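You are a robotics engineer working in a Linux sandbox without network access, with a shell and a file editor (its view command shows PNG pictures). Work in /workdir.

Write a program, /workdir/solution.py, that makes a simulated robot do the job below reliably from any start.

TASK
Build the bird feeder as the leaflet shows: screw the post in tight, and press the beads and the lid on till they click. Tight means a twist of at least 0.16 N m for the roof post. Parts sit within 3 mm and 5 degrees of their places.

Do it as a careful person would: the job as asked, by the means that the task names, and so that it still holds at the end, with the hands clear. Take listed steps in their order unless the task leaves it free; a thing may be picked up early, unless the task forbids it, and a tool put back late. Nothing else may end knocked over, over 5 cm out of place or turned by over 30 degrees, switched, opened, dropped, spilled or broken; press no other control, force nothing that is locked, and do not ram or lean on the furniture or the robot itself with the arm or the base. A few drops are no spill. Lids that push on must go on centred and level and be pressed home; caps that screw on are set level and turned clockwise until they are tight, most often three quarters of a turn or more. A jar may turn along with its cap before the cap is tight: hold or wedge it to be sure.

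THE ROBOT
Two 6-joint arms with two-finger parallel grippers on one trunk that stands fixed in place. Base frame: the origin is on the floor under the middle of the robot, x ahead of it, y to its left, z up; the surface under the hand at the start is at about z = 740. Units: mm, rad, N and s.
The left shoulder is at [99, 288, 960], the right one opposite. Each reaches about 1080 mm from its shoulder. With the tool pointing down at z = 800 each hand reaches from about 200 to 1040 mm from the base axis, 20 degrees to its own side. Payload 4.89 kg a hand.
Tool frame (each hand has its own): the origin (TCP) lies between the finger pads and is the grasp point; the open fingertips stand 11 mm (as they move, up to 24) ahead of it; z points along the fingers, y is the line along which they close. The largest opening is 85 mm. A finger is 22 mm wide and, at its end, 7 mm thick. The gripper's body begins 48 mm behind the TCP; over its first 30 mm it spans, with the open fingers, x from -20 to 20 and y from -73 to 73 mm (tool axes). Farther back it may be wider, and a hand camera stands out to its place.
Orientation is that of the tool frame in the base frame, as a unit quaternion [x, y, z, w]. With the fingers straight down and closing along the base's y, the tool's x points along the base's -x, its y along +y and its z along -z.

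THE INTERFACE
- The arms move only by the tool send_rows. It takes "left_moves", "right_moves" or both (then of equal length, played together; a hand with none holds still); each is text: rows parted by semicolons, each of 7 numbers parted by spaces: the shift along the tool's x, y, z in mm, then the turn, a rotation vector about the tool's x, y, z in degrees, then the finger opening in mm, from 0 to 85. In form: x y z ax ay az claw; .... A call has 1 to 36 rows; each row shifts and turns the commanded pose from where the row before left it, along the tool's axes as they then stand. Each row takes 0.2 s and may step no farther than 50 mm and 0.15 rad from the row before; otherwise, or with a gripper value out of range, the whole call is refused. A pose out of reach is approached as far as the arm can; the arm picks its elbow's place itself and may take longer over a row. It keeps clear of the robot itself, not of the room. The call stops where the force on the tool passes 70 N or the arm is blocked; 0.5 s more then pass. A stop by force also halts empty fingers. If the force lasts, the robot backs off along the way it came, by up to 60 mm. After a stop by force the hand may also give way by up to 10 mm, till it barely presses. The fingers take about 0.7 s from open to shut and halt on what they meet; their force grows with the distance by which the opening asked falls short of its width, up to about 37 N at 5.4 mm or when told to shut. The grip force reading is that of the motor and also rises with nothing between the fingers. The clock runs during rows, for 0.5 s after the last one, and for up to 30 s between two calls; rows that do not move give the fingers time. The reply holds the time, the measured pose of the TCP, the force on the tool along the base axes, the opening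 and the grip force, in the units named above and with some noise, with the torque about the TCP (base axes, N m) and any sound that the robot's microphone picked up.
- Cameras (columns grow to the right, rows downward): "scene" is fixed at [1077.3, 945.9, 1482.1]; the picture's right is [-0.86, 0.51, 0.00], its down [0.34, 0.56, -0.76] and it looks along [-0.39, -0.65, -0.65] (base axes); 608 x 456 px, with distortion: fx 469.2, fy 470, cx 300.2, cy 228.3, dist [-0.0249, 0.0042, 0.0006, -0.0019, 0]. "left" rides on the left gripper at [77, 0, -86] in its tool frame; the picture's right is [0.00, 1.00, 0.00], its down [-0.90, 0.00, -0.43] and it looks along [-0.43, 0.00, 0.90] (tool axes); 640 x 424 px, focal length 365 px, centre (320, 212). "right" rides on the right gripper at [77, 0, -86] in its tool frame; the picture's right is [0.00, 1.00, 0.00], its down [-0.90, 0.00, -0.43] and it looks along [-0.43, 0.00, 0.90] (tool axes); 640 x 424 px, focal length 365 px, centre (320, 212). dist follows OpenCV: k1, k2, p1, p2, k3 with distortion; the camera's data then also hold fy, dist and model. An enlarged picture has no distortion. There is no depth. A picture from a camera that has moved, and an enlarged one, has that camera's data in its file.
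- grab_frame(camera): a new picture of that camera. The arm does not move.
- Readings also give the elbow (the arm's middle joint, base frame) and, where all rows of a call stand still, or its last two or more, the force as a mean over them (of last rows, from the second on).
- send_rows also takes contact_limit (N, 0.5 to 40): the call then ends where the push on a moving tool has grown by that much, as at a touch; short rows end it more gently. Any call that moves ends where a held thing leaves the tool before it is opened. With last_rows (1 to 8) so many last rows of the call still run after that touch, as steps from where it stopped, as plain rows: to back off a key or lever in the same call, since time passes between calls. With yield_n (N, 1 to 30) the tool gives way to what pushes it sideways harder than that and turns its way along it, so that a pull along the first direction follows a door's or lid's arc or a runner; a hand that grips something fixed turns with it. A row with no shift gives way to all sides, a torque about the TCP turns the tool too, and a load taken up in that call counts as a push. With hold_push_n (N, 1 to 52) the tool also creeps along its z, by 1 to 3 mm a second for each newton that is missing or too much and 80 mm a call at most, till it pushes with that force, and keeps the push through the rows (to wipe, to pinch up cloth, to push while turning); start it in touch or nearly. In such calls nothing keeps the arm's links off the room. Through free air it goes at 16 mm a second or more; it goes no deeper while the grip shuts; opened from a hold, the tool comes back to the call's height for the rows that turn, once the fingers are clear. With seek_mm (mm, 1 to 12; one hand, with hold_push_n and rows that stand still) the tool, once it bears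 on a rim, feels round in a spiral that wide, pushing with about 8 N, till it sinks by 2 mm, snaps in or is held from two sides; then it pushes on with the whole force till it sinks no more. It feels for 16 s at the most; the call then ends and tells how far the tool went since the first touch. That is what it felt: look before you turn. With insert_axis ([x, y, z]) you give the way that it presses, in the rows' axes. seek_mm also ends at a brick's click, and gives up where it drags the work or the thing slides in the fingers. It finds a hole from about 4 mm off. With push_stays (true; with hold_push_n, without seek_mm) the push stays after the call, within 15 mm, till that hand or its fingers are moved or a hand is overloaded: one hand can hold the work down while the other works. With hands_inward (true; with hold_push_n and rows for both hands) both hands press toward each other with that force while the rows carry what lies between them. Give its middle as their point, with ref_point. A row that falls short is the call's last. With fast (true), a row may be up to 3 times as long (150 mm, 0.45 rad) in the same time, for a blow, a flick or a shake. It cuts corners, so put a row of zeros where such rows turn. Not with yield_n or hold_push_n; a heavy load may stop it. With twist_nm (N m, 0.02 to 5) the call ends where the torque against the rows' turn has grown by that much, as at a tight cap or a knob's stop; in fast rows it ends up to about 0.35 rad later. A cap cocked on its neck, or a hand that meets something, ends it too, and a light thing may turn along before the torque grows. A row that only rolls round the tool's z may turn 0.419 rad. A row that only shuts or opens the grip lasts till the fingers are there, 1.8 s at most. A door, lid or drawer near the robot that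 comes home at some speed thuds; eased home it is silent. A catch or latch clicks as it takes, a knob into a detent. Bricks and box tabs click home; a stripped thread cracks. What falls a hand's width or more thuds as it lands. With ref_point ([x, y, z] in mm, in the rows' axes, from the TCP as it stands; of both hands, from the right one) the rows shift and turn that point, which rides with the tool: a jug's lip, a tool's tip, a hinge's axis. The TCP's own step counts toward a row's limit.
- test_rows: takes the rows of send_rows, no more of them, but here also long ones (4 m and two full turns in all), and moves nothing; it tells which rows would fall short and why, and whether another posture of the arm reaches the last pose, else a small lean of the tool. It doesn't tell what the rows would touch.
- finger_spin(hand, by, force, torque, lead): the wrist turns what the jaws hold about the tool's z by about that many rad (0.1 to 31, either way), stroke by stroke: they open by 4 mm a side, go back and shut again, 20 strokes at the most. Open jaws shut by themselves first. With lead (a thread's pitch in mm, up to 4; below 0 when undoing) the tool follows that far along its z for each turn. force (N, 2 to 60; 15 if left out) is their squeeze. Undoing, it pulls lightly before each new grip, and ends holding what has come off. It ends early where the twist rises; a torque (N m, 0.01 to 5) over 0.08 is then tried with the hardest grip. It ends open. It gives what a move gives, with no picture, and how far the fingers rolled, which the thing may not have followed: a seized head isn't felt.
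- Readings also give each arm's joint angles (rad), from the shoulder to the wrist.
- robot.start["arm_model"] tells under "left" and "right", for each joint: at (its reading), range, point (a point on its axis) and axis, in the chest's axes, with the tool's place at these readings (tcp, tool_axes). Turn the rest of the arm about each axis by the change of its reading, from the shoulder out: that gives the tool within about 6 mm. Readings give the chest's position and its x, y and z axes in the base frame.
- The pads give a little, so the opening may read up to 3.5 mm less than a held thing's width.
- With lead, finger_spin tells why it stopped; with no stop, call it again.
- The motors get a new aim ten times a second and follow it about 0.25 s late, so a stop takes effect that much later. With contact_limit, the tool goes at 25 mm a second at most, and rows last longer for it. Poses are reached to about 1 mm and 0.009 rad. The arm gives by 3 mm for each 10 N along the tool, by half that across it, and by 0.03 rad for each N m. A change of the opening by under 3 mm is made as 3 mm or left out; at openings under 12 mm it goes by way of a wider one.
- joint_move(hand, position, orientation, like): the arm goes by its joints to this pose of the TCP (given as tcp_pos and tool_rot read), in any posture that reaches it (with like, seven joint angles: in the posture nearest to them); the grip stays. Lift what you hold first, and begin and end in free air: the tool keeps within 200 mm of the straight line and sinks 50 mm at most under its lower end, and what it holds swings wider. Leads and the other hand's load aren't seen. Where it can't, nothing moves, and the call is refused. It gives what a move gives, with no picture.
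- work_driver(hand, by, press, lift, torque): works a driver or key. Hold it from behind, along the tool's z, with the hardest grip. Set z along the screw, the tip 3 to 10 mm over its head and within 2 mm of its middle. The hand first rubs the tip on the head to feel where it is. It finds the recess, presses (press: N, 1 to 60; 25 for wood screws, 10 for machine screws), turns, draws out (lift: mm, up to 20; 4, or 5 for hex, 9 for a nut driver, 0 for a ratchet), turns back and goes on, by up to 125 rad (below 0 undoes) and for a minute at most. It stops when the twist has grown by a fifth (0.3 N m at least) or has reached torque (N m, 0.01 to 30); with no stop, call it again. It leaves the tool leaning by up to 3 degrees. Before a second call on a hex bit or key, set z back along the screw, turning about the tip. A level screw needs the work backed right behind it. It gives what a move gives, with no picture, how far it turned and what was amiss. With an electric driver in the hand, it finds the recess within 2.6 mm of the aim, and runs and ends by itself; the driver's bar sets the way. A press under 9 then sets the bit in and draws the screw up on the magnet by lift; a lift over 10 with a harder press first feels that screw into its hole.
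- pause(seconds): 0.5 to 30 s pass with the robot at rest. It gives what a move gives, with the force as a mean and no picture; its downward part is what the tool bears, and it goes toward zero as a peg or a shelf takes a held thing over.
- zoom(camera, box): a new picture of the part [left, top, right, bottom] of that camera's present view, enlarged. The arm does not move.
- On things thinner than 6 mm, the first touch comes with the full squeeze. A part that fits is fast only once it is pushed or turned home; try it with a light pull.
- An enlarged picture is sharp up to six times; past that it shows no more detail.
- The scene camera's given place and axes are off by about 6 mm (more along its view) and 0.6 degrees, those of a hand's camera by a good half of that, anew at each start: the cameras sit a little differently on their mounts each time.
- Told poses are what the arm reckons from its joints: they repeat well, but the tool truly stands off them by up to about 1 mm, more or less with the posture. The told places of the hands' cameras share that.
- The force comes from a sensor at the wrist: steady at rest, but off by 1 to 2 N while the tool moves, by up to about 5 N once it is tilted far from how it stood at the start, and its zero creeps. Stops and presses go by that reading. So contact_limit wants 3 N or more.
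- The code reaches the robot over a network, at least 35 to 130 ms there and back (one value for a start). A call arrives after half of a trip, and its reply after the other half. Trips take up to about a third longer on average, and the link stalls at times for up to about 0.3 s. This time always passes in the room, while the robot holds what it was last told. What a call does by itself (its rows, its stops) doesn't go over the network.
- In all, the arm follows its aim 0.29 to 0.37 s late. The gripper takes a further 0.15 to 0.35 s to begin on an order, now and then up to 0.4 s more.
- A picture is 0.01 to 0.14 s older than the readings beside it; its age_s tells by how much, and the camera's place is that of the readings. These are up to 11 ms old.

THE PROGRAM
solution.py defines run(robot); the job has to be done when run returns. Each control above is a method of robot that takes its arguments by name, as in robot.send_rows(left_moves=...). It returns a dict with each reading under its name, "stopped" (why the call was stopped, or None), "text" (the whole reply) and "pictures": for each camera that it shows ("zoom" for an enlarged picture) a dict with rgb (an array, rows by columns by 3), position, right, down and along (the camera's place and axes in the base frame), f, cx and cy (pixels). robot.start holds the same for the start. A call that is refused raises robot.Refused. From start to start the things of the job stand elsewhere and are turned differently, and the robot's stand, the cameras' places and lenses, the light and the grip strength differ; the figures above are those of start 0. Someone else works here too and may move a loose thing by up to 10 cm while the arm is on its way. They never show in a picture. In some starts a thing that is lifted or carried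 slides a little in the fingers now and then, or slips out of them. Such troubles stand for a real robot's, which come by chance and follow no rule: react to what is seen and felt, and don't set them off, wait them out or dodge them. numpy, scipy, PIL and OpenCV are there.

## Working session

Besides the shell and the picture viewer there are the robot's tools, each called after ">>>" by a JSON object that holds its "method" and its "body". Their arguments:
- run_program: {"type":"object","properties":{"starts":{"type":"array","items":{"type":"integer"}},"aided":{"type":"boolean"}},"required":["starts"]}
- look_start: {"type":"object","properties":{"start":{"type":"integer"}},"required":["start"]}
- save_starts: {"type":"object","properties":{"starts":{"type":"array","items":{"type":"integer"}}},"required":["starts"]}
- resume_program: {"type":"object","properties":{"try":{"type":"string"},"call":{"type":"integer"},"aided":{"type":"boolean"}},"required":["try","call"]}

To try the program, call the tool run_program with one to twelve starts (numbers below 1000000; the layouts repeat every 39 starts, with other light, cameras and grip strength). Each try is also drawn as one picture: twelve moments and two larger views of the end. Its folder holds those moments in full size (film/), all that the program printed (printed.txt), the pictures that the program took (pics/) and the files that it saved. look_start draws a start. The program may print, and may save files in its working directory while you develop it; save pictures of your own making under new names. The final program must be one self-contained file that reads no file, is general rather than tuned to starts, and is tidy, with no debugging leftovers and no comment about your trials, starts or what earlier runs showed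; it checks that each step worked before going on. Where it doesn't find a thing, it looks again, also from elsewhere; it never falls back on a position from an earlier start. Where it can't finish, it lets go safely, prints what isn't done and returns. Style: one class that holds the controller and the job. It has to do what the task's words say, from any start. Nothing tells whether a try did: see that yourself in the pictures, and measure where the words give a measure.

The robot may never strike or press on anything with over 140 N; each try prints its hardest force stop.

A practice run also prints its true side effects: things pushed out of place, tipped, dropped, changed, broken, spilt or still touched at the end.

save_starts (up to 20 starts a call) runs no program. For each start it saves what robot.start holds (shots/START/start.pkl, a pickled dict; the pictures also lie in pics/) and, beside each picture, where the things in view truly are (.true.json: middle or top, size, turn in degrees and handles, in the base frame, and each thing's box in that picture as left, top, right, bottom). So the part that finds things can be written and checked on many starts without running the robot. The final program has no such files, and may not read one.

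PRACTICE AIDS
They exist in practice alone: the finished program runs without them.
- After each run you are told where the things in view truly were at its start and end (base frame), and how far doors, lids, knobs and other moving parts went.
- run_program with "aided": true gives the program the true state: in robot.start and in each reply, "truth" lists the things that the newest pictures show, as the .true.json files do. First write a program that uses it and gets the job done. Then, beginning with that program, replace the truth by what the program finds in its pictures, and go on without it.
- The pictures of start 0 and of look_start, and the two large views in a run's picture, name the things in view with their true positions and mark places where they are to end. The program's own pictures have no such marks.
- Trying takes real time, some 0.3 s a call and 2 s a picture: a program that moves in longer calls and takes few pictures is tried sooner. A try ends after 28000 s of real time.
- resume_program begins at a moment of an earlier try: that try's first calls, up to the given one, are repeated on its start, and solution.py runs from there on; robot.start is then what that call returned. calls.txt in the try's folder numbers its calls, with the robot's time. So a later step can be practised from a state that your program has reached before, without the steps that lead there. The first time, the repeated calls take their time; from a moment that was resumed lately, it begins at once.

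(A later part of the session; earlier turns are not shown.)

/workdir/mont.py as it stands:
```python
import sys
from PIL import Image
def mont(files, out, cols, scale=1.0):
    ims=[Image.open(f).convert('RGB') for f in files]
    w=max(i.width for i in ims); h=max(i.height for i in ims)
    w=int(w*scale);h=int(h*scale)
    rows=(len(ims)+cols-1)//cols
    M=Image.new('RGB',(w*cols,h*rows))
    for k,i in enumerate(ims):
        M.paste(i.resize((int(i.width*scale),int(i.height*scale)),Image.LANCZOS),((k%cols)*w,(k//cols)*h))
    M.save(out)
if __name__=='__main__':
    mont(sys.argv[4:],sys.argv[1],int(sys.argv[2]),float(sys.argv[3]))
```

View /workdir/tmp/m1.png

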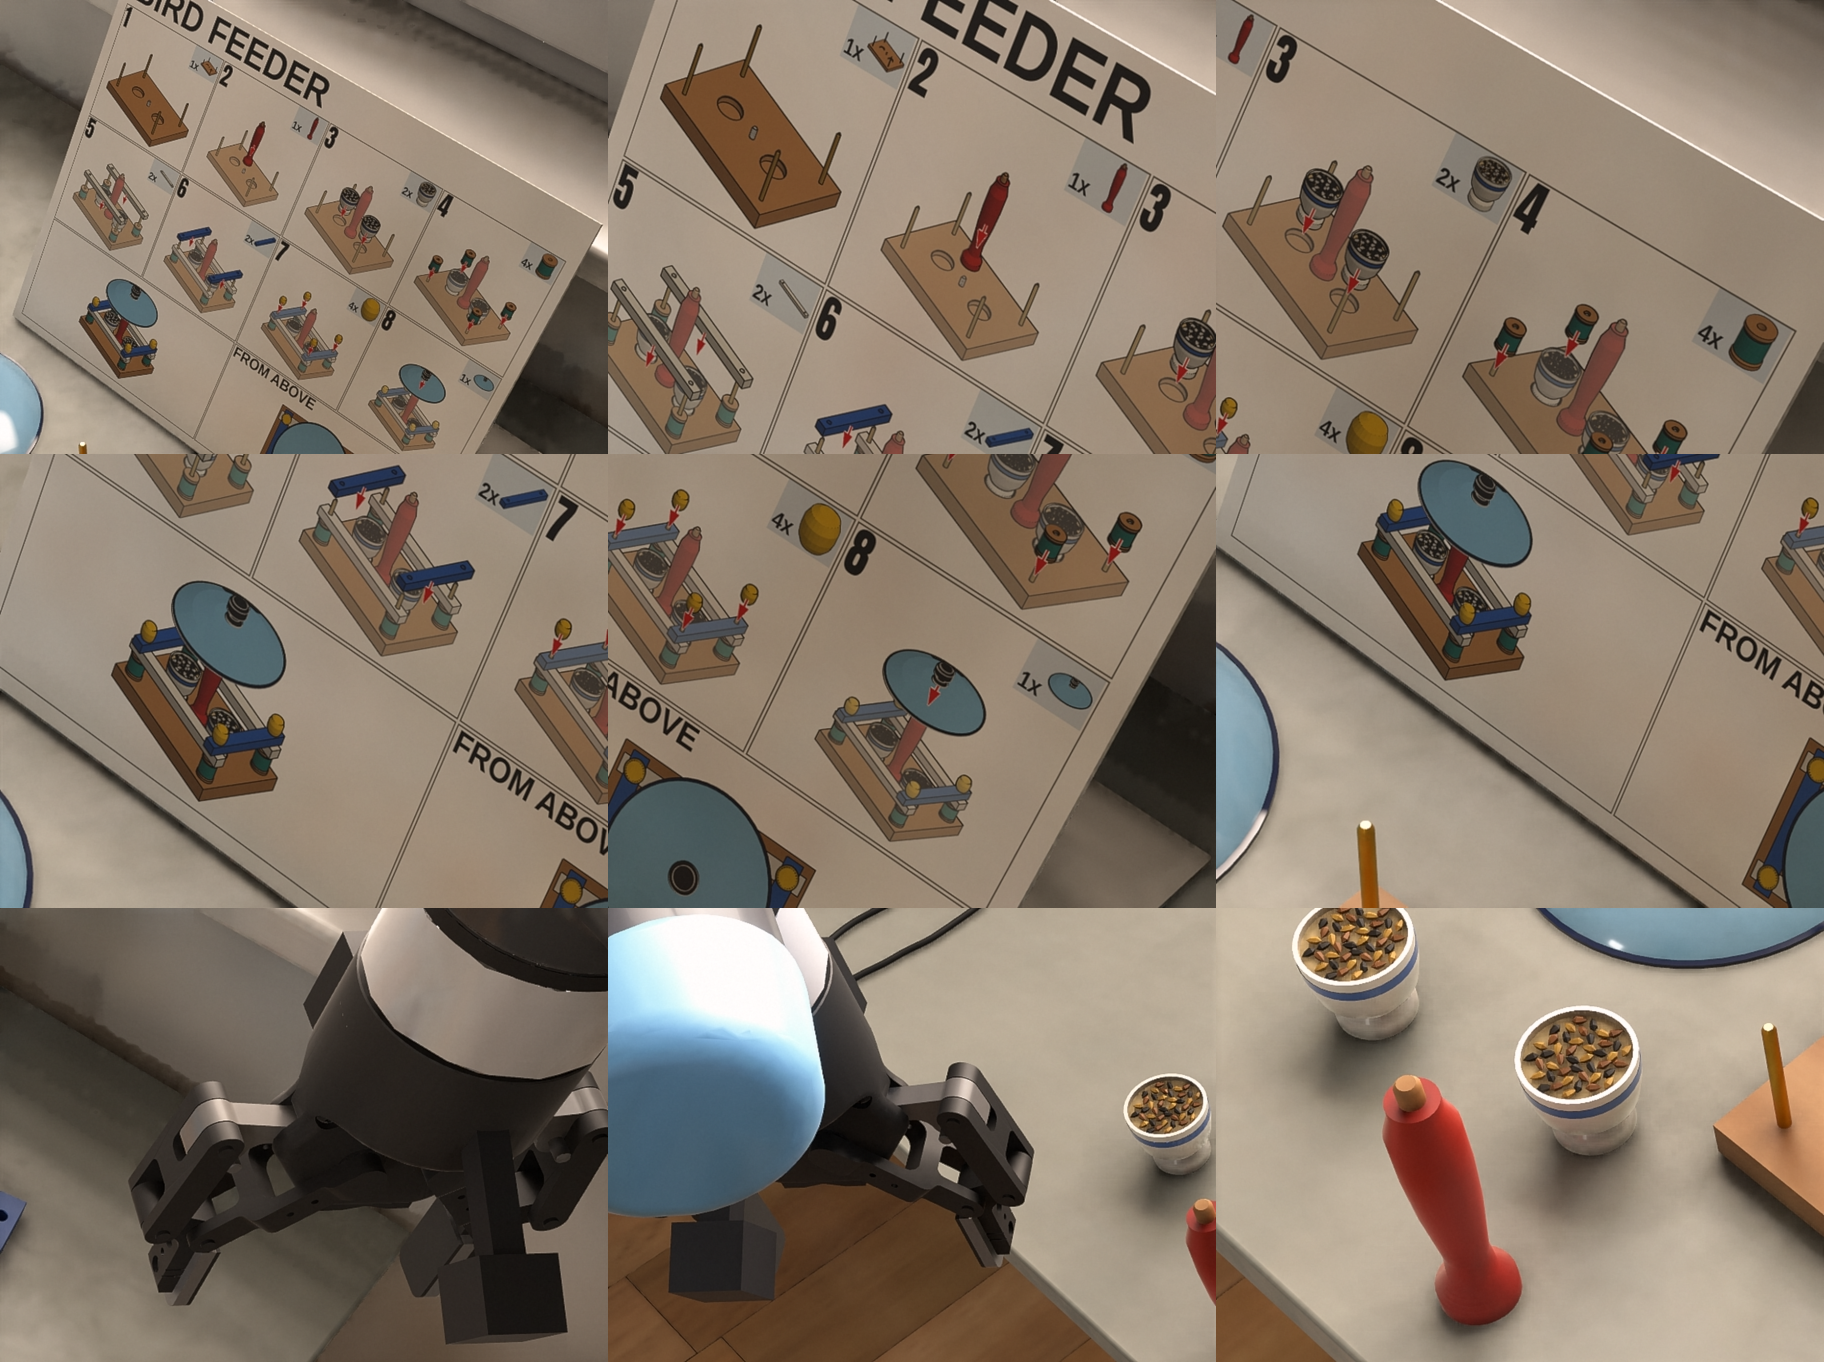

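```bash
cd /workdir; mkdir -p dev; cat > dev/kin.py <<'E'
import pickle, numpy as np
from scipy.spatial.transform import Rotation as Rot
st=pickle.load(open('/workdir/shots/0/start.pkl','rb'))
for h in ('left','right'):
    m=st['arm_model'][h]
    P=np.array(m['point']);A=np.array(m['axis']);q=np.array(m['at'])
    tcp=np.array(m['tcp']);Rt=np.array(m['tool_axes']).T
    # unwind to zero
    for j in range(6,-1,-1):
        if j==2: continue
        R=Rot.from_rotvec(-q[j]*A[j]/np.linalg.norm(A[j])).as_matrix()
        for k in range(j+1,7):
            P[k]=P[j]+R@(P[k]-P[j]);A[k]=R@A[k]
        tcp=P[j]+R@(tcp-P[j]);Rt=R@Rt
    print(h);print(np.round(P,1));print(np.round(A,3));print(np.round(tcp,1));print(np.round(Rt,3))
for s in range(20):
    st=pickle.load(open(f'/workdir/shots/{s}/start.pkl','rb'))
    print(s, st['arm_model']['left']['point'][0], st['arm_model']['right']['point'][0], st['left_joint angles'], st['right_joint angles'])
E
python3 dev/kin.py
```

```text
left
[[ 60.  420.    0. ]
 [ 60.  282.    0. ]
 [ 60.  282.    0. ]
 [ 60.  413.  425. ]
 [ 60.  413.  817. ]
 [ 60.  286.  817. ]
 [159.9 185.9 817. ]]
[[ 0.  0. -1.]
 [ 0.  1.  0.]
 [ 0.  0.  0.]
 [ 0.  1. -0.]
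 [-0. -1. -0.]
 [ 1. -0. -0.]
 [ 0.  1. -0.]]
[160.   43.9 817. ]
[[-1.  0. -0.]
 [ 0. -0. -1.]
 [-0. -1.  0.]]
right
[[  60.  -420.     0. ]
 [  60.  -282.     0. ]
 [  60.  -282.     0. ]
 [  60.  -413.   424.9]
 [  59.9 -413.   816.9]
 [  59.9 -286.   816.9]
 [ 159.9 -186.   816.9]]
[[ 0.  0.  1.]
 [ 0.  1.  0.]
 [ 0.  0.  0.]
 [ 0.  1.  0.]
 [-0. -1. -0.]
 [-1.  0. -0.]
 [ 0.  1. -0.]]
[159.9 -44.  816.9]
[[-1. -0.  0.]
 [ 0.  0.  1.]
 [-0.  1. -0.]]
0 [60.0, 420.0, 0.0] [60.0, -420.0, 0.0] [-0.288, 0.077, 0.0, 1.777, 1.852, 1.571, -0.288] [0.353, 0.213, 0.0, 1.557, 1.77, 1.569, 0.353]
1 [60.0, 420.0, 0.0] [60.0, -420.0, 0.0] [-0.173, -0.147, 0.0, 1.881, 1.733, 1.571, -0.173] [0.272, 0.117, 0.0, 1.609, 1.726, 1.571, 0.272]
2 [60.0, 420.0, 0.0] [60.0, -420.0, 0.0] [-0.094, 0.094, 0.0, 1.58, 1.674, 1.571, -0.094] [0.312, 0.182, 0.0, 1.648, 1.829, 1.571, 0.312]
3 [60.0, 420.0, 0.0] [60.0, -420.0, 0.0] [-0.607, -0.01, 0.0, 1.772, 1.761, 1.571, -0.606] [0.365, 0.213, 0.0, 1.47, 1.684, 1.571, 0.363]
4 [60.0, 420.0, 0.0] [60.0, -420.0, 0.0] [-0.138, -0.134, 0.0, 1.97, 1.836, 1.571, -0.136] [0.377, 0.243, 0.0, 1.539, 1.782, 1.569, 0.377]
5 [60.0, 420.0, 0.0] [60.0, -420.0, 0.0] [-0.436, -0.155, 0.0, 1.916, 1.761, 1.571, -0.435] [0.487, 0.363, 0.0, 1.382, 1.745, 1.571, 0.485]
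6 [60.0, 420.0, 0.0] [60.0, -420.0, 0.0] [-0.216, 0.145, 0.0, 1.789, 1.936, 1.571, -0.216] [0.229, 0.11, 0.0, 1.789, 1.899, 1.571, 0.23]
7 [60.0, 420.0, 0.0] [60.0, -420.0, 0.0] [-0.232, 0.079, 0.0, 1.592, 1.669, 1.571, -0.232] [0.398, 0.283, 0.0, 1.573, 1.855, 1.571, 0.398]
8 [60.0, 420.0, 0.0] [60.0, -420.0, 0.0] [-0.094, 0.236, 0.0, 1.651, 1.887, 1.571, -0.093] [0.325, 0.18, 0.0, 1.583, 1.763, 1.571, 0.325]
9 [60.0, 420.0, 0.0] [60.0, -420.0, 0.0] [-0.141, 0.325, 0.0, 1.567, 1.89, 1.571, -0.141] [0.25, 0.288, 0.0, 1.585, 1.874, 1.573, 0.248]
10 [60.0, 420.0, 0.0] [60.0, -420.0, 0.0] [-0.29, 0.175, 0.0, 1.62, 1.796, 1.571, -0.288] [0.333, 0.178, 0.0, 1.51, 1.689, 1.569, 0.332]
11 [60.0, 420.0, 0.0] [60.0, -420.0, 0.0] [-0.124, 0.279, 0.0, 1.401, 1.681, 1.569, -0.122] [0.258, 0.103, 0.0, 1.63, 1.731, 1.571, 0.258]
12 [60.0, 420.0, 0.0] [60.0, -420.0, 0.0] [-0.168, -0.089, 0.0, 1.988, 1.899, 1.571, -0.168] [0.117, 0.232, 0.0, 1.499, 1.731, 1.571, 0.117]
13 [60.0, 420.0, 0.0] [60.0, -420.0, 0.0] [-0.419, -0.117, 0.0, 2.033, 1.916, 1.571, -0.419] [0.555, 0.45, 0.0, 1.3, 1.751, 1.571, 0.559]
14 [60.0, 420.0, 0.0] [60.0, -420.0, 0.0] [0.248, 0.23, 0.0, 1.613, 1.843, 1.571, 0.248] [-0.29, 0.086, 0.0, 1.621, 1.71, 1.573, -0.291]
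15 [60.0, 420.0, 0.0] [60.0, -420.0, 0.0] [-0.417, -0.01, 0.0, 1.948, 1.937, 1.571, -0.419] [0.396, 0.269, 0.0, 1.527, 1.796, 1.571, 0.398]
16 [60.0, 420.0, 0.0] [60.0, -420.0, 0.0] [-0.138, -0.087, 0.0, 1.885, 1.798, 1.571, -0.138] [0.391, 0.412, 0.0, 1.41, 1.819, 1.569, 0.391]
17 [60.0, 420.0, 0.0] [60.0, -420.0, 0.0] [-0.44, 0.166, 0.0, 1.756, 1.92, 1.571, -0.44] [0.302, 0.176, 0.0, 1.684, 1.861, 1.571, 0.3]
18 [60.0, 420.0, 0.0] [60.0, -420.0, 0.0] [-0.176, -0.103, 0.0, 1.977, 1.874, 1.571, -0.176] [0.426, 0.304, 0.0, 1.506, 1.81, 1.571, 0.426]
19 [60.0, 420.0, 0.0] [60.0, -420.0, 0.0] [-0.408, 0.122, 0.0, 1.548, 1.67, 1.571, -0.408] [0.326, 0.178, 0.0, 1.564, 1.742, 1.571, 0.326]
```

```bash
cd /workdir; cat > solution.py <<'E'
import os, sys, time, pickle
import numpy as np
from scipy.spatial.transform import Rotation as Rot
def pose(r,h):
    return np.array(r[h+'_tcp_pos']), Rot.from_quat(r[h+'_tool_rot']).as_matrix()
def run(robot):
    print(os.getcwd(), os.listdir('.'), os.path.exists('/workdir/dev'), [a for a in dir(robot) if not a.startswith('_')])
    t=time.time()
    r=robot.send_rows(left_moves='0 0 0 0 0 0 85')
    print(r['text'], list(r['pictures']), time.time()-t, r.keys()); t=time.time()
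    for i in range(3):
        r=robot.send_rows(left_moves='0 0 0 0 0 0 85')
        print(r['left_tcp_pos'], r['left_tool_rot'], list(r['pictures']), time.time()-t); t=time.time()
    r=robot.send_rows(left_moves=';'.join(['-40 0 0 0 0 0 85']*4))
    print(r['text'], time.time()-t); t=time.time()
    r=robot.pause(seconds=0.5)
    print(r['text'], time.time()-t); t=time.time()
    r=robot.pause(seconds=1)
    print(r['left_tcp_pos'], r['left_tool_rot'], time.time()-t); t=time.time()
    for i in range(5):
        r=robot.send_rows(left_moves='0.3 0 0 0 0 0 85')
        print(r['left_tcp_pos'], r['left_tool_rot'], list(r['pictures']), time.time()-t); t=time.time()
    r=robot.send_rows(left_moves=';'.join(['0 0 0 0 0 8 85']*30))
    print(r['text'], time.time()-t); t=time.time()
    r=robot.grab_frame(camera='left')
    print(r['text'], r.keys(), time.time()-t); t=time.time()
    r=robot.test_rows(left_moves='0 600 0 0 0 0 85')
    print(r, time.time()-t); t=time.time()
    for op in (70,55,40,25,10,0):
        r=robot.send_rows(left_moves=f'0 0 0 0 0 0 {op}')
        print(op, r['left_opening'], r['left_grasp_force'], r['time'])
        robot.grab_frame(camera='left')
        robot.grab_frame(camera='scene')
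E
```

```text
(no output)
```

>>> {"method": "run_program", "body": {"starts": [0], "aided": true}}

```text
start 0: the program ran to its end; ended at 29 s after 33 calls; force stops 0; side effects: none; picture: runs/004_start0/film.png
truly, at the start (base frame, mm): feeder board middle [702.0, 127.0, 780.0], turned -167.0 degrees; seed cup middle [770.0, 387.0, 763.0], turned -22.0 degrees; seed cup middle [821.0, 440.0, 763.0], turned -36.0 degrees; thread spool middle [641.0, 292.0, 754.0], turned -41.0 degrees; thread spool middle [516.0, 215.0, 754.0], turned 68.0 degrees; thread spool middle [441.0, 200.0, 754.0], turned 45.0 degrees; thread spool middle [337.0, -18.0, 754.0], turned 114.0 degrees; long rail middle [575.0, -10.0, 746.0], turned -42.0 degrees; long rail middle [468.0, 33.0, 746.0], turned 138.0 degrees; short rail middle [520.0, -86.0, 746.0], turned -44.0 degrees; short rail middle [533.0, -202.0, 746.0], turned 131.0 degrees; roof post middle [894.0, 547.0, 754.0], turned 170.0 degrees; wooden bead middle [666.0, 341.0, 751.0], turned -152.0 degrees; wooden bead middle [598.0, 337.0, 751.0], turned 77.0 degrees; wooden bead middle [728.0, 332.0, 751.0], turned 153.0 degrees; wooden bead middle [472.0, 105.0, 751.0], turned 69.0 degrees
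truly, at the end (base frame, mm): feeder board middle [702.0, 127.0, 780.0], turned -167.0 degrees; seed cup middle [770.0, 387.0, 763.0], turned -22.0 degrees; seed cup middle [821.0, 440.0, 763.0], turned -36.0 degrees; thread spool middle [641.0, 292.0, 754.0], turned -41.0 degrees; thread spool middle [516.0, 215.0, 754.0], turned 68.0 degrees; thread spool middle [441.0, 200.0, 754.0], turned 45.0 degrees; thread spool middle [337.0, -18.0, 754.0], turned 114.0 degrees; long rail middle [575.0, -10.0, 746.0], turned -42.0 degrees; long rail middle [468.0, 33.0, 746.0], turned 138.0 degrees; short rail middle [520.0, -86.0, 746.0], turned -44.0 degrees; short rail middle [533.0, -202.0, 746.0], turned 131.0 degrees; roof post middle [894.0, 547.0, 754.0], turned 170.0 degrees; wooden bead middle [666.0, 341.0, 751.0], turned -152.0 degrees; wooden bead middle [598.0, 337.0, 751.0], turned 77.0 degrees; wooden bead middle [728.0, 332.0, 751.0], turned 153.0 degrees; wooden bead middle [472.0, 105.0, 751.0], turned 69.0 degrees
 the shoulder); short by 225.0 mm and 0.0 rad; no clear posture reaches the last pose from here)', 'truth': [{'name': 'feeder board', 'centre': [702.0, 127.0, 780.0], 'size': [210.0, 150.0, 80.0], 'yaw': -167.0, 'tilt': 0, 'foot_top_z': [740.0, 820.0]}, {'name': 'seed cup', 'centre': [770.0, 387.0, 763.0], 'size': [48.0, 48.0, 46.0], 'yaw': -22.0, 'tilt': 0, 'foot_top_z': [740.0, 786.0]}, {'name': 'seed cup', 'centre': [821.0, 440.0, 763.0], 'size': [48.0, 48.0, 46.0], 'yaw': -36.0, 'tilt': 0, 'foot_top_z': [740.0, 786.0]}, {'name': 'thread spool', 'centre': [641.0, 292.0, 754.0], 'size': [26.0, 26.0, 28.0], 'yaw': -41.0, 'tilt': 0, 'foot_top_z': [740.0, 768.0]}, {'name': 'thread spool', 'centre': [516.0, 215.0, 754.0], 'size': [26.0, 26.0, 28.0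], 'yaw': 68.0, 'tilt': 0, 'foot_top_z': [740.0, 768.0]}, {'name': 'thread spool', 'centre': [441.0, 200.0, 754.0], 'size': [26.0, 26.0, 28.0], 'yaw': 45.0, 'tilt': 0, 'foot_top_z': [740.0, 768.0]}, {'name': 'thread spool', 'centre': [337.0, -18.0, 754.0], 'size': [26.0, 26.0, 28.0], 'yaw': 114.0, 'tilt': 0, 'foot_top_z': [740.0, 768.0]}, {'name': 'long rail', 'centre': [575.0, -10.0, 746.0], 'size': [202.0, 18.0, 12.0], 'yaw': -42.0, 'tilt': 0, 'foot_top_z': [740.0, 752.0]}, {'name': 'long rail', 'centre': [468.0, 33.0, 746.0], 'size': [202.0, 18.0, 12.0], 'yaw': 138.0, 'tilt': 0, 'foot_top_z': [740.0, 752.0]}, {'name': 'short rail', 'centre': [520.0, -86.0, 746.0], 'size': [142.0, 18.0, 12.0], 'yaw': -44.0, 'tilt': 0, 'foot_top_z': [740.0, 752.0]}, {'name': 'short rail', 'centre': [533.0, -202.0, 746.0], 'size': [142.0, 18.0, 12.0], 'yaw': 131.0, 'tilt': 0, 'foot_top_z': [740.0, 752.0]}, {'name': 'roof post', 'centre': [894.0, 547.0, 754.0], 'size': [32.0, 32.0, 135.0], 'yaw': 170.0, 'tilt': 91, 'foot_top_z': [732.0, 776.0]}, {'name': 'wooden bead', 'centre': [666.0, 341.0, 751.0], 'size': [22.0, 22.0, 22.0], 'yaw': -152.0, 'tilt': 0, 'foot_top_z': [740.0, 762.0]}, {'name': 'wooden bead', 'centre': [598.0, 337.0, 751.0], 'size': [22.0, 22.0, 22.0], 'yaw': 77.0, 'tilt': 0, 'foot_top_z': [740.0, 762.0]}, {'name': 'wooden bead', 'centre': [728.0, 332.0, 751.0], 'size': [22.0, 22.0, 22.0], 'yaw': 153.0, 'tilt': 0, 'foot_top_z': [740.0, 762.0]}, {'name': 'wooden bead', 'centre': [472.0, 105.0, 751.0], 'size': [22.0, 22.0, 22.0], 'yaw': 69.0, 'tilt': 0, 'foot_top_z': [740.0, 762.0]}], 'pictures': {}} 0.12016701698303223
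70 70.4 0.0 21.0
55 55.2 0.1 22.6
40 40.5 0.0 24.1
25 25.2 0.1 25.8
10 10.4 0.0 27.3
0 0.0 27.0 28.9
```

```bash
cd /workdir; cut -c1-700 runs/004_start0/printed.txt; ls runs/004_start0/pics; cat runs/004_start0/calls.txt | head -40
```

```text
/workdir/runs/004_start0 ['.link', 'solution.py', 'printed.txt', 'pics'] True ['Refused', 'start']
time: 1.5
left_tcp_pos: [585.4, 436.1, 1032.3]
left_tool_rot: [0.0, 1.0, 0.0, -0.001]
left_ft_force: [-0.3, 0.1, -0.1]
left_mean force: [-0.07, 0.14, 0.02]
left_torque: [-0.02, -0.04, -0.02]
left_opening: 85.3
left_grasp_force: 0.0
left_joint angles: [-0.288, 0.077, 0.0, 1.777, 1.852, 1.571, -0.288]
left_elbow: [93.0, 422.0, 1384.1]
right_tcp_pos: [552.1, -95.4, 1055.7]
right_tool_rot: [-0.001, 1.0, 0.001, 0.0]
right_ft_force: [-0.1, 0.0, 0.1]
right_mean force: [-0.06, -0.05, -0.05]
right_torque: [0.0, -0.02, 0.0]
right_opening: 85.3
right_grasp_force: 0.1
right_joint angles: [0.353, 0.213, 0.0, 1.557, 1.77, 1.569, 0.353]
right_elbow: [141.9, -382.1, 1375.1]
left joints allow a turn about the tool's z of: [2.618, -3.316]
chest position: [0.1, -0.1, 960.0]
chest axes: [[1.0, 0.0, 0.0], [0.0, 1.0, 0.0], [0.0, 0.0, 1.0]] [] 0.58551025390625 dict_keys(['stopped', 'text', 'time', 'left_tcp_pos', 'left_tool_rot', 'left_ft_force', 'left_mean force', 'left_torque', 'left_opening', 'left_grasp_force', 'left_joint angles', 'left_elbow', 'right_tcp_pos', 'right_tool_rot', 'right_ft_force', 'right_mean force', 'right_torque', 'right_opening', 'right_grasp_force', 'right_joint angles', 'right_elbow', "left joints allow a turn about the tool's z of", 'chest position', 'chest axes', 'truth', 'pictures'])
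[585.4, 436.1, 1032.2] [0.0, 1.0, 0.0, -0.001] [] 0.3590528964996338
[585.4, 436.1, 1032.2] [0.0, 1.0, 0.0, -0.001] [] 0.3565688133239746
[585.4, 436.1, 1032.2] [0.0, 1.0, 0.0, -0.001] [] 0.3571045398712158
time: 6.6
left_tcp_pos: [745.0, 436.7, 1032.1]
left_tool_rot: [0.0, 1.0, 0.0, 0.0]
left_ft_force: [-0.6, 0.1, -0.1]
left_torque: [-0.03, -0.09, -0.01]
left_opening: 85.3
left_grasp_force: 0.0
left_joint angles: [-0.222, 0.454, 0.0, 1.292, 1.744, 1.571, -0.22]
left_elbow: [242.9, 453.9, 1341.9]
right_tcp_pos: [552.1, -95.6, 1055.7]
right_tool_rot: [-0.001, 1.0, 0.001, 0.0]
right_ft_force: [0.2, -0.2, 0.2]
right_torque: [0.02, 0.03, 0.0]
right_opening: 85.3
right_grasp_force: 0.0
right_joint angles: [0.353, 0.213, 0.0, 1.557, 1.77, 1.569, 0.351]
right_elbow: [141.9, -382.1, 1375.1]
left joints allow a turn about the tool's z of: [2.793, -3.142]
chest position: [0.1, -0.1, 960.0]
chest axes: [[1.0, 0.0, 0.0], [0.0, 1.0, 0.0], [0.0, 0.0, 1.0]] 0.8615150451660156
time: 7.7
left_tcp_pos: [744.9, 436.6, 1032.1]
left_tool_rot: [0.0, 1.0, 0.0, -0.001]
left_ft_force: [-0.5, 0.3, -0.1]
left_mean force: [-0.33, 0.2, -0.17]
left_torque: [-0.07, -0.08, -0.01]
left_opening: 85.3
left_grasp_force: 0.0
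left_joint angles: [-0.222, 0.454, 0.0, 1.292, 1.744, 1.571, -0.22]
left_elbow: [242.9, 453.9, 1341.9]
right_tcp_pos: [552.1, -95.6, 1055.7]
right_tool_rot: [-0.001, 1.0, 0.001, 0.0]
right_ft_force: [0.2, 0.0, 0.3]
right_mean force: [0.16, -0.01, 0.16]
right_torque: [0.0, 0.03, 0.0]
right_opening: 85.3
right_grasp_force: 0.0
right_joint angles: [0.353, 0.213, 0.0, 1.557, 1.77, 1.569, 0.353]
right_elbow: [141.9, -382.1, 1375.1]
chest position: [0.1, -0.1, 960.0]
chest axes: [[1.0, 0.0, 0.0], [0.0, 1.0, 0.0], [0.0, 0.0, 1.0]] 0.6962502002716064
[744.9, 436.6, 1032.1] [0.0, 1.0, 0.0, -0.001] 0.5102801322937012
[744.9, 436.6, 1032.1] [0.0, 1.0, 0.0, -0.001] [] 0.6293094158172607
[744.9, 436.6, 1032.1] [0.0, 1.0, 0.0, -0.001] [] 0.3197331428527832
[744.9, 436.6, 1032.1] [0.0, 1.0, 0.0, -0.001] [] 0.6652629375457764
[744.9, 436.6, 1032.1] [0.0, 1.0, 0.0, -0.001] [] 0.3336803913116455
[744.4, 435.7, 1032.3] [0.0, 1.0, 0.0, -0.001] [] 0.34865450859069824
time: 19.5
left_tcp_pos: [745.3, 433.2, 1032.4]
left_tool_rot: [0.989, 0.148, -0.002, -0.001]
left_ft_force: [0.1, 0.3, -0.7]
left_torque: [-0.08, -0.01, -0.02]
left_opening: 85.3
left_grasp_force: 0.2
left_joint angles: [-0.216, 0.456, 0.0, 1.288, 1.738, 1.574, -3.061]
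left_elbow: [244.0, 453.1, 1342.0]
left hand out of reach, approached as far as the arm can: row 21 (row 21: joint 6 at its end (1 is at the shoulder); short by 2.0 mm and 0.087 rad)
right_tcp_pos: [552.1, -95.6, 1055.7]
right_tool_rot: [-0.001, 1.0, 0.001, 0.0]
right_ft_force: [0.2, 0.2, 0.2]
right_torque: [-0.03, 0.04, 0.0]
right_opening: 85.3
right_grasp_force: 0.0
right_joint angles: [0.353, 0.213, 0.0, 1.557, 1.77, 1.569, 0.353]
right_elbow: [141.9, -382.1, 1375.1]
left joints allow a turn about the tool's z of: [0.0, -6.109]
chest position: [0.1, -0.1, 960.0]
chest axes: [[1.0, 0.0, 0.0], [0.0, 1.0, 0.0], [0.0, 0.0, 1.0]] 1.8203480243682861
taken dict_keys(['stopped', 'text', 'taken', 'truth', 'pictures']) 0.7443811893463135
{'stopped': None, 'text': 'left hand would fall short: row 1 (row 1: joint 3 at its end (1 is at the shoulder); short by 225.0 mm and 0.0 rad; no clear posture reaches the last pose from here)', 'left hand would fall short': 'row 1 (row 1: joint 3 at its end (1 is at the shoulder); short by 225.0 mm and 0.0 rad; no clear posture reaches the last pose from here)', 'truth': [{'name': 'feeder board', 'centre': [702.0, 127.0, 780.0], 'size': [210.0, 150.0, 80.0], 'yaw': -167.0, 'tilt': 0, 'foot_top_z': [740.0, 820.0]}, {'name': 'seed cup', 'centre': [770.0, 387.0, 763.0], 'size': [48.0, 48.0, 46.0], 'yaw': -22.0, 'tilt': 0, 'foot_top_z': [740.0, 786.0]}, {'name': 'seed cup', 'centre': [821.0, 44
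70 70.4 0.0 21.0
55 55.2 0.1 22.6
40 40.5 0.0 24.1
25 25.2 0.1 25.8
10 10.4 0.0 27.3
0 0.0 27.0 28.9
000_left.json
000_left.png
000_right.json
000_right.png
000_scene.json
000_scene.png
017_left.json
017_left.png
020_left.json
020_left.png
021_scene.json
021_scene.png
023_left.json
023_left.png
024_scene.json
024_scene.png
026_left.json
026_left.png
027_scene.json
027_scene.png
029_left.json
029_left.png
030_scene.json
030_scene.png
032_left.json
032_left.png
033_scene.json
033_scene.png
035_left.json
035_left.png
036_scene.json
036_scene.png
1 1.5 s send_rows
2 2.4 s send_rows
3 3.3 s send_rows
4 4.2 s send_rows
5 6.6 s send_rows
6 7.7 s pause
7 9.3 s pause
8 11.0 s send_rows
9 11.9 s send_rows
10 12.8 s send_rows
11 13.7 s send_rows
12 14.7 s send_rows
13 19.5 s send_rows
14 19.6 s grab_frame
15 19.7 s test_rows
16 21.0 s send_rows
17 21.1 s grab_frame
18 21.2 s grab_frame
19 22.6 s send_rows
20 22.6 s grab_frame
21 22.7 s grab_frame
22 24.1 s send_rows
23 24.3 s grab_frame
24 24.4 s grab_frame
25 25.8 s send_rows
26 25.9 s grab_frame
27 26.0 s grab_frame
28 27.3 s send_rows
29 27.4 s grab_frame
30 27.5 s grab_frame
31 28.9 s send_rows
32 29.0 s grab_frame
33 29.1 s grab_frame
```

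```bash
cd /workdir; cat > solution.py <<'E'
import os, sys, time, pickle
import numpy as np
from scipy.spatial.transform import Rotation as Rot
def run(robot):
    def show(tag,r):
        print(tag, r['left_tcp_pos'], r['left_tool_rot'], r['left_joint angles'], r['time'])
    r=robot.send_rows(left_moves=';'.join(['-40 -40 20 0 0 0 85']*4+['0 0 0 0 0 0 85']*2)); show('go',r)
    for ax,name in ((0,'x'),(1,'y'),(2,'z')):
        for sg in (1,-1):
            for i in range(12):
                v=[0,0,0]; v[ax]=0.25*sg
                r=robot.send_rows(left_moves='%g %g %g 0 0 0 85'%tuple(v)); show(f'{name} {sg*0.25*(i+1)}',r)
    rng=np.random.default_rng(0)
    for i in range(12):
        v=rng.uniform(-25,25,3).round(1)
        r=robot.send_rows(left_moves='%g %g %g 0 0 0 85;'%tuple(v)+'%g %g %g 0 0 0 85'%tuple(-v)); show(f'back {v}',r)
        r=robot.pause(seconds=0.5); show('   pause',r)
E
```

```text
(no output)
```

>>> {"method": "run_program", "body": {"starts": [0]}}

```text
start 0: the program crashed; ended at 0 s after 1 calls; force stops 0; side effects: none; picture: runs/005_start0/film.png
truly, at the start (base frame, mm): feeder board middle [702.0, 127.0, 780.0], turned -167.0 degrees; seed cup middle [770.0, 387.0, 763.0], turned -22.0 degrees; seed cup middle [821.0, 440.0, 763.0], turned -36.0 degrees; thread spool middle [641.0, 292.0, 754.0], turned -41.0 degrees; thread spool middle [516.0, 215.0, 754.0], turned 68.0 degrees; thread spool middle [441.0, 200.0, 754.0], turned 45.0 degrees; thread spool middle [337.0, -18.0, 754.0], turned 114.0 degrees; long rail middle [575.0, -10.0, 746.0], turned -42.0 degrees; long rail middle [468.0, 33.0, 746.0], turned 138.0 degrees; short rail middle [520.0, -86.0, 746.0], turned -44.0 degrees; short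 rail middle [533.0, -202.0, 746.0], turned 131.0 degrees; roof post middle [894.0, 547.0, 754.0], turned 170.0 degrees; wooden bead middle [666.0, 341.0, 751.0], turned -152.0 degrees; wooden bead middle [598.0, 337.0, 751.0], turned 77.0 degrees; wooden bead middle [728.0, 332.0, 751.0], turned 153.0 degrees; wooden bead middle [472.0, 105.0, 751.0], turned 69.0 degrees
truly, at the end (base frame, mm): feeder board middle [702.0, 127.0, 780.0], turned -167.0 degrees; seed cup middle [770.0, 387.0, 763.0], turned -22.0 degrees; seed cup middle [821.0, 440.0, 763.0], turned -36.0 degrees; thread spool middle [641.0, 292.0, 754.0], turned -41.0 degrees; thread spool middle [516.0, 215.0, 754.0], turned 68.0 degrees; thread spool middle [441.0, 200.0, 754.0], turned 45.0 degrees; thread spool middle [337.0, -18.0, 754.0], turned 114.0 degrees; long rail middle [575.0, -10.0, 746.0], turned -42.0 degrees; long rail middle [468.0, 33.0, 746.0], turned 138.0 degrees; short rail middle [520.0, -86.0, 746.0], turned -44.0 degrees; short rail middle [533.0, -202.0, 746.0], turned 131.0 degrees; roof post middle [894.0, 547.0, 754.0], turned 170.0 degrees; wooden bead middle [666.0, 341.0, 751.0], turned -152.0 degrees; wooden bead middle [598.0, 337.0, 751.0], turned 77.0 degrees; wooden bead middle [728.0, 332.0, 751.0], turned 153.0 degrees; wooden bead middle [472.0, 105.0, 751.0], turned 69.0 degrees
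Traceback (most recent call last):
  File "solution.py", line 7, in run
    r=robot.send_rows(left_moves=';'.join(['-40 -40 20 0 0 0 85']*4+['0 0 0 0 0 0 85']*2)); show('go',r)
Refused: row 1 steps farther than a row can; nothing moved
```

```bash
cd /workdir; cat runs/005_start0/printed.txt; python3 mont.py tmp/m1.png 3 1 runs/004_start0/pics/0{17,20,23,26,29,35}_left.png
```

```text
Traceback (most recent call last):
  File "solution.py", line 7, in run
    r=robot.send_rows(left_moves=';'.join(['-40 -40 20 0 0 0 85']*4+['0 0 0 0 0 0 85']*2)); show('go',r)
Refused: row 1 steps farther than a row can; nothing moved
```

View /workdir/tmp/m1.png

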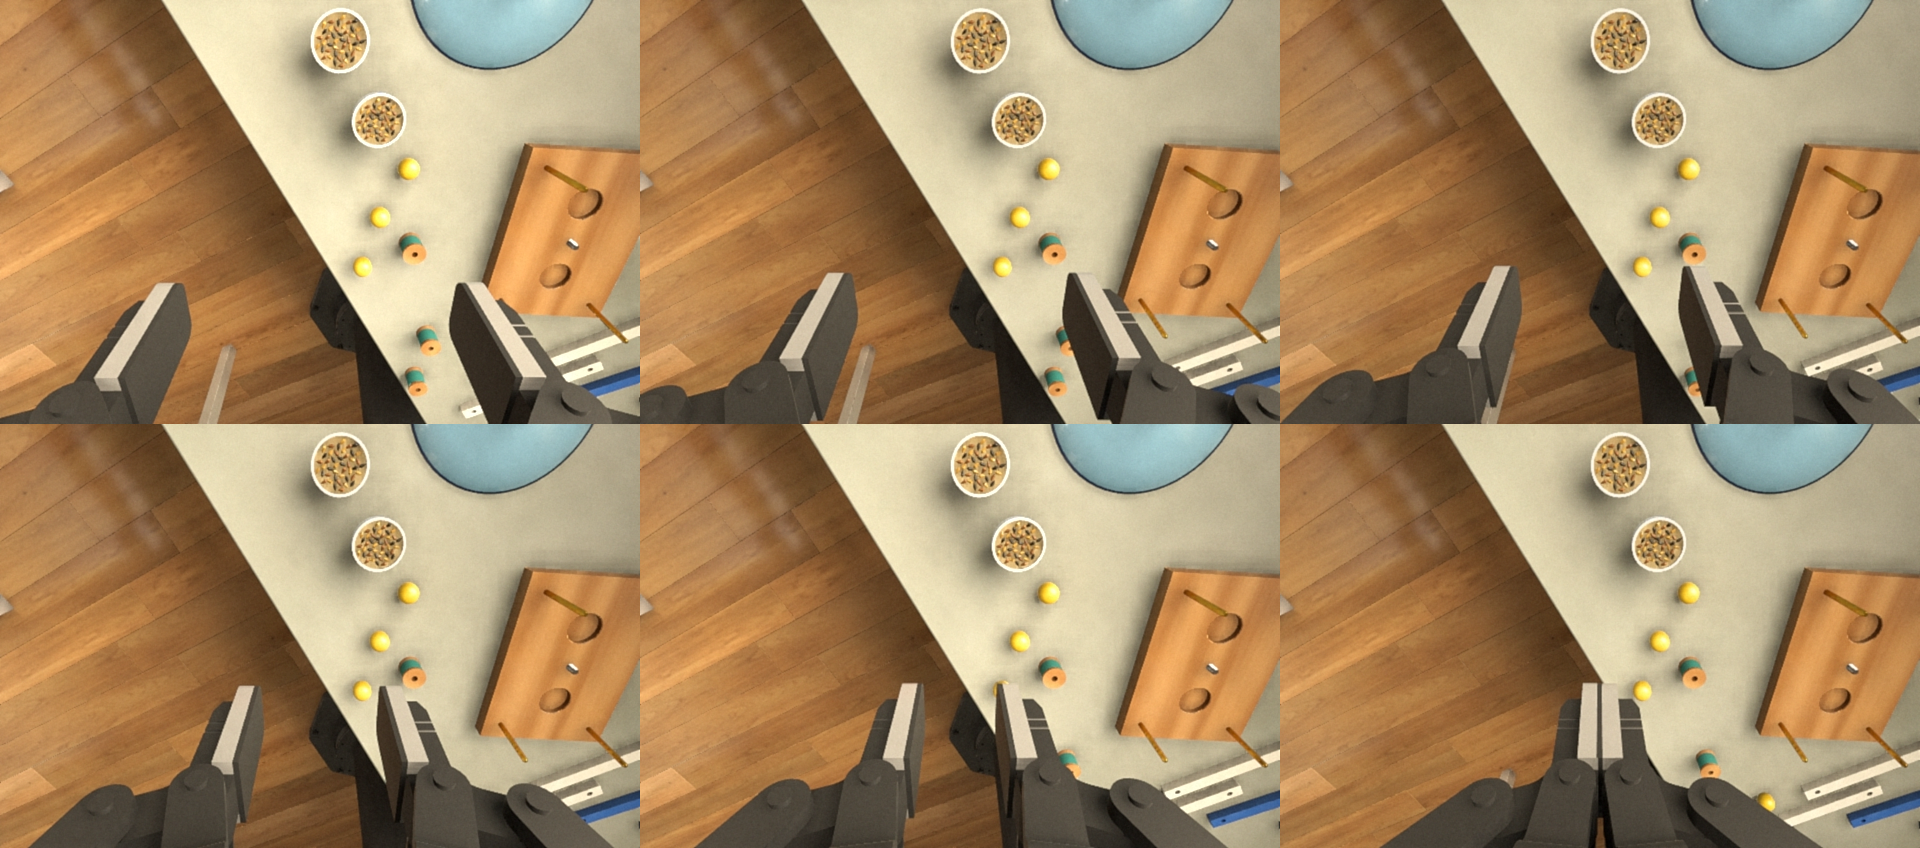

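```bash
cd /workdir; sed -i "s/\['-40 -40 20 0 0 0 85'\]\*4/['-20 -20 10 0 0 0 85']*8/" solution.py
```

```text
(no output)
```

>>> {"method": "run_program", "body": {"starts": [0], "aided": true}}

```text
start 0: the program ran to its end; ended at 95 s after 97 calls; force stops 0; side effects: none; picture: runs/006_start0/film.png
truly, at the start (base frame, mm): feeder board middle [702.0, 127.0, 780.0], turned -167.0 degrees; seed cup middle [770.0, 387.0, 763.0], turned -22.0 degrees; seed cup middle [821.0, 440.0, 763.0], turned -36.0 degrees; thread spool middle [641.0, 292.0, 754.0], turned -41.0 degrees; thread spool middle [516.0, 215.0, 754.0], turned 68.0 degrees; thread spool middle [441.0, 200.0, 754.0], turned 45.0 degrees; thread spool middle [337.0, -18.0, 754.0], turned 114.0 degrees; long rail middle [575.0, -10.0, 746.0], turned -42.0 degrees; long rail middle [468.0, 33.0, 746.0], turned 138.0 degrees; short rail middle [520.0, -86.0, 746.0], turned -44.0 degrees; short rail middle [533.0, -202.0, 746.0], turned 131.0 degrees; roof post middle [894.0, 547.0, 754.0], turned 170.0 degrees; wooden bead middle [666.0, 341.0, 751.0], turned -152.0 degrees; wooden bead middle [598.0, 337.0, 751.0], turned 77.0 degrees; wooden bead middle [728.0, 332.0, 751.0], turned 153.0 degrees; wooden bead middle [472.0, 105.0, 751.0], turned 69.0 degrees
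truly, at the end (base frame, mm): feeder board middle [702.0, 127.0, 780.0], turned -167.0 degrees; seed cup middle [770.0, 387.0, 763.0], turned -22.0 degrees; seed cup middle [821.0, 440.0, 763.0], turned -36.0 degrees; thread spool middle [641.0, 292.0, 754.0], turned -41.0 degrees; thread spool middle [516.0, 215.0, 754.0], turned 68.0 degrees; thread spool middle [441.0, 200.0, 754.0], turned 45.0 degrees; thread spool middle [337.0, -18.0, 754.0], turned 114.0 degrees; long rail middle [575.0, -10.0, 746.0], turned -42.0 degrees; long rail middle [468.0, 33.0, 746.0], turned 138.0 degrees; short rail middle [520.0, -86.0, 746.0], turned -44.0 degrees; short rail middle [533.0, -202.0, 746.0], turned 131.0 degrees; roof post middle [894.0, 547.0, 754.0], turned 170.0 degrees; wooden bead middle [666.0, 341.0, 751.0], turned -152.0 degrees; wooden bead middle [598.0, 337.0, 751.0], turned 77.0 degrees; wooden bead middle [728.0, 332.0, 751.0], turned 153.0 degrees; wooden bead middle [472.0, 105.0, 751.0], turned 69.0 degrees
.4, 276.8, 951.2] [0.0, 1.0, 0.0, 0.0] [0.014, 0.539, 0.0, 1.374, 1.911, 1.571, 0.014] 71.7
   pause [745.2, 276.2, 952.2] [0.0, 1.0, 0.0, -0.001] [0.014, 0.538, 0.0, 1.372, 1.909, 1.571, 0.014] 72.8
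back [ 5.3 11.5  2.2] [745.8, 276.0, 951.9] [0.0, 1.0, 0.0, -0.001] [0.014, 0.541, 0.0, 1.37, 1.909, 1.571, 0.016] 73.9
   pause [745.6, 276.1, 952.1] [0.0, 1.0, 0.0, -0.001] [0.014, 0.539, 0.0, 1.37, 1.909, 1.571, 0.014] 75.0
back [ 21.8  15.8 -24.9] [745.5, 275.9, 951.9] [-0.001, 1.0, 0.0, -0.001] [0.014, 0.539, 0.0, 1.37, 1.908, 1.571, 0.016] 76.1
   pause [745.5, 275.9, 952.1] [0.0, 1.0, 0.0, -0.001] [0.014, 0.538, 0.0, 1.372, 1.909, 1.571, 0.014] 77.3
back [ 17.9 -23.3  11.5] [745.5, 275.9, 952.6] [0.0, 1.0, -0.001, -0.001] [0.014, 0.539, 0.0, 1.37, 1.908, 1.569, 0.014] 78.4
   pause [745.5, 276.1, 952.4] [0.0, 1.0, 0.0, -0.001] [0.014, 0.539, 0.0, 1.37, 1.908, 1.571, 0.014] 79.5
back [-16.2  18.2   2.1] [745.9, 276.8, 951.1] [-0.001, 1.0, 0.0, -0.001] [0.014, 0.539, 0.0, 1.372, 1.911, 1.571, 0.014] 80.6
   pause [745.7, 276.6, 951.8] [0.0, 1.0, 0.0, -0.001] [0.014, 0.539, 0.0, 1.372, 1.909, 1.571, 0.014] 81.7
back [-10.   -3.9 -23.6] [745.8, 276.3, 953.1] [0.0, 1.0, 0.0, 0.0] [0.014, 0.539, 0.0, 1.37, 1.908, 1.571, 0.014] 82.8
   pause [745.8, 276.3, 952.0] [0.0, 1.0, 0.0, -0.001] [0.014, 0.539, 0.0, 1.37, 1.909, 1.571, 0.014] 83.9
back [-18.8   8.5   7.4] [745.7, 276.2, 951.8] [0.0, 1.0, 0.0, -0.001] [0.014, 0.539, 0.0, 1.372, 1.909, 1.571, 0.016] 85.0
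   pause [745.8, 275.9, 952.3] [0.0, 1.0, 0.0, -0.001] [0.014, 0.539, 0.0, 1.37, 1.908, 1.571, 0.016] 86.1
back [ 5.8 -5.8 24.9] [745.8, 276.1, 951.9] [0.0, 1.0, 0.0, -0.001] [0.014, 0.539, 0.0, 1.37, 1.909, 1.571, 0.014] 87.3
   pause [745.8, 276.1, 952.4] [0.0, 1.0, 0.0, -0.001] [0.014, 0.539, 0.0, 1.37, 1.908, 1.571, 0.014] 88.4
back [24.   9.3  7.5] [745.6, 276.3, 952.2] [0.0, 1.0, 0.0, -0.001] [0.014, 0.539, 0.0, 1.37, 1.908, 1.571, 0.014] 89.7
   pause [745.5, 276.3, 952.3] [0.0, 1.0, 0.0, -0.001] [0.014, 0.539, 0.0, 1.37, 1.909, 1.571, 0.014] 90.8
back [  9.4  -5.6 -18.2] [745.3, 276.0, 952.0] [0.0, 1.0, 0.0, -0.001] [0.014, 0.539, 0.0, 1.372, 1.909, 1.571, 0.016] 91.9
   pause [745.3, 276.1, 952.0] [0.0, 1.0, 0.0, -0.001] [0.014, 0.538, 0.0, 1.372, 1.909, 1.571, 0.014] 93.0
back [11.1  1.3 -9.5] [745.7, 276.1, 952.5] [0.0, 1.0, 0.0, -0.001] [0.014, 0.539, 0.0, 1.37, 1.908, 1.571, 0.014] 94.1
   pause [745.6, 276.3, 952.4] [0.0, 1.0, 0.0, -0.001] [0.014, 0.539, 0.0, 1.37, 1.908, 1.571, 0.014] 95.2
```

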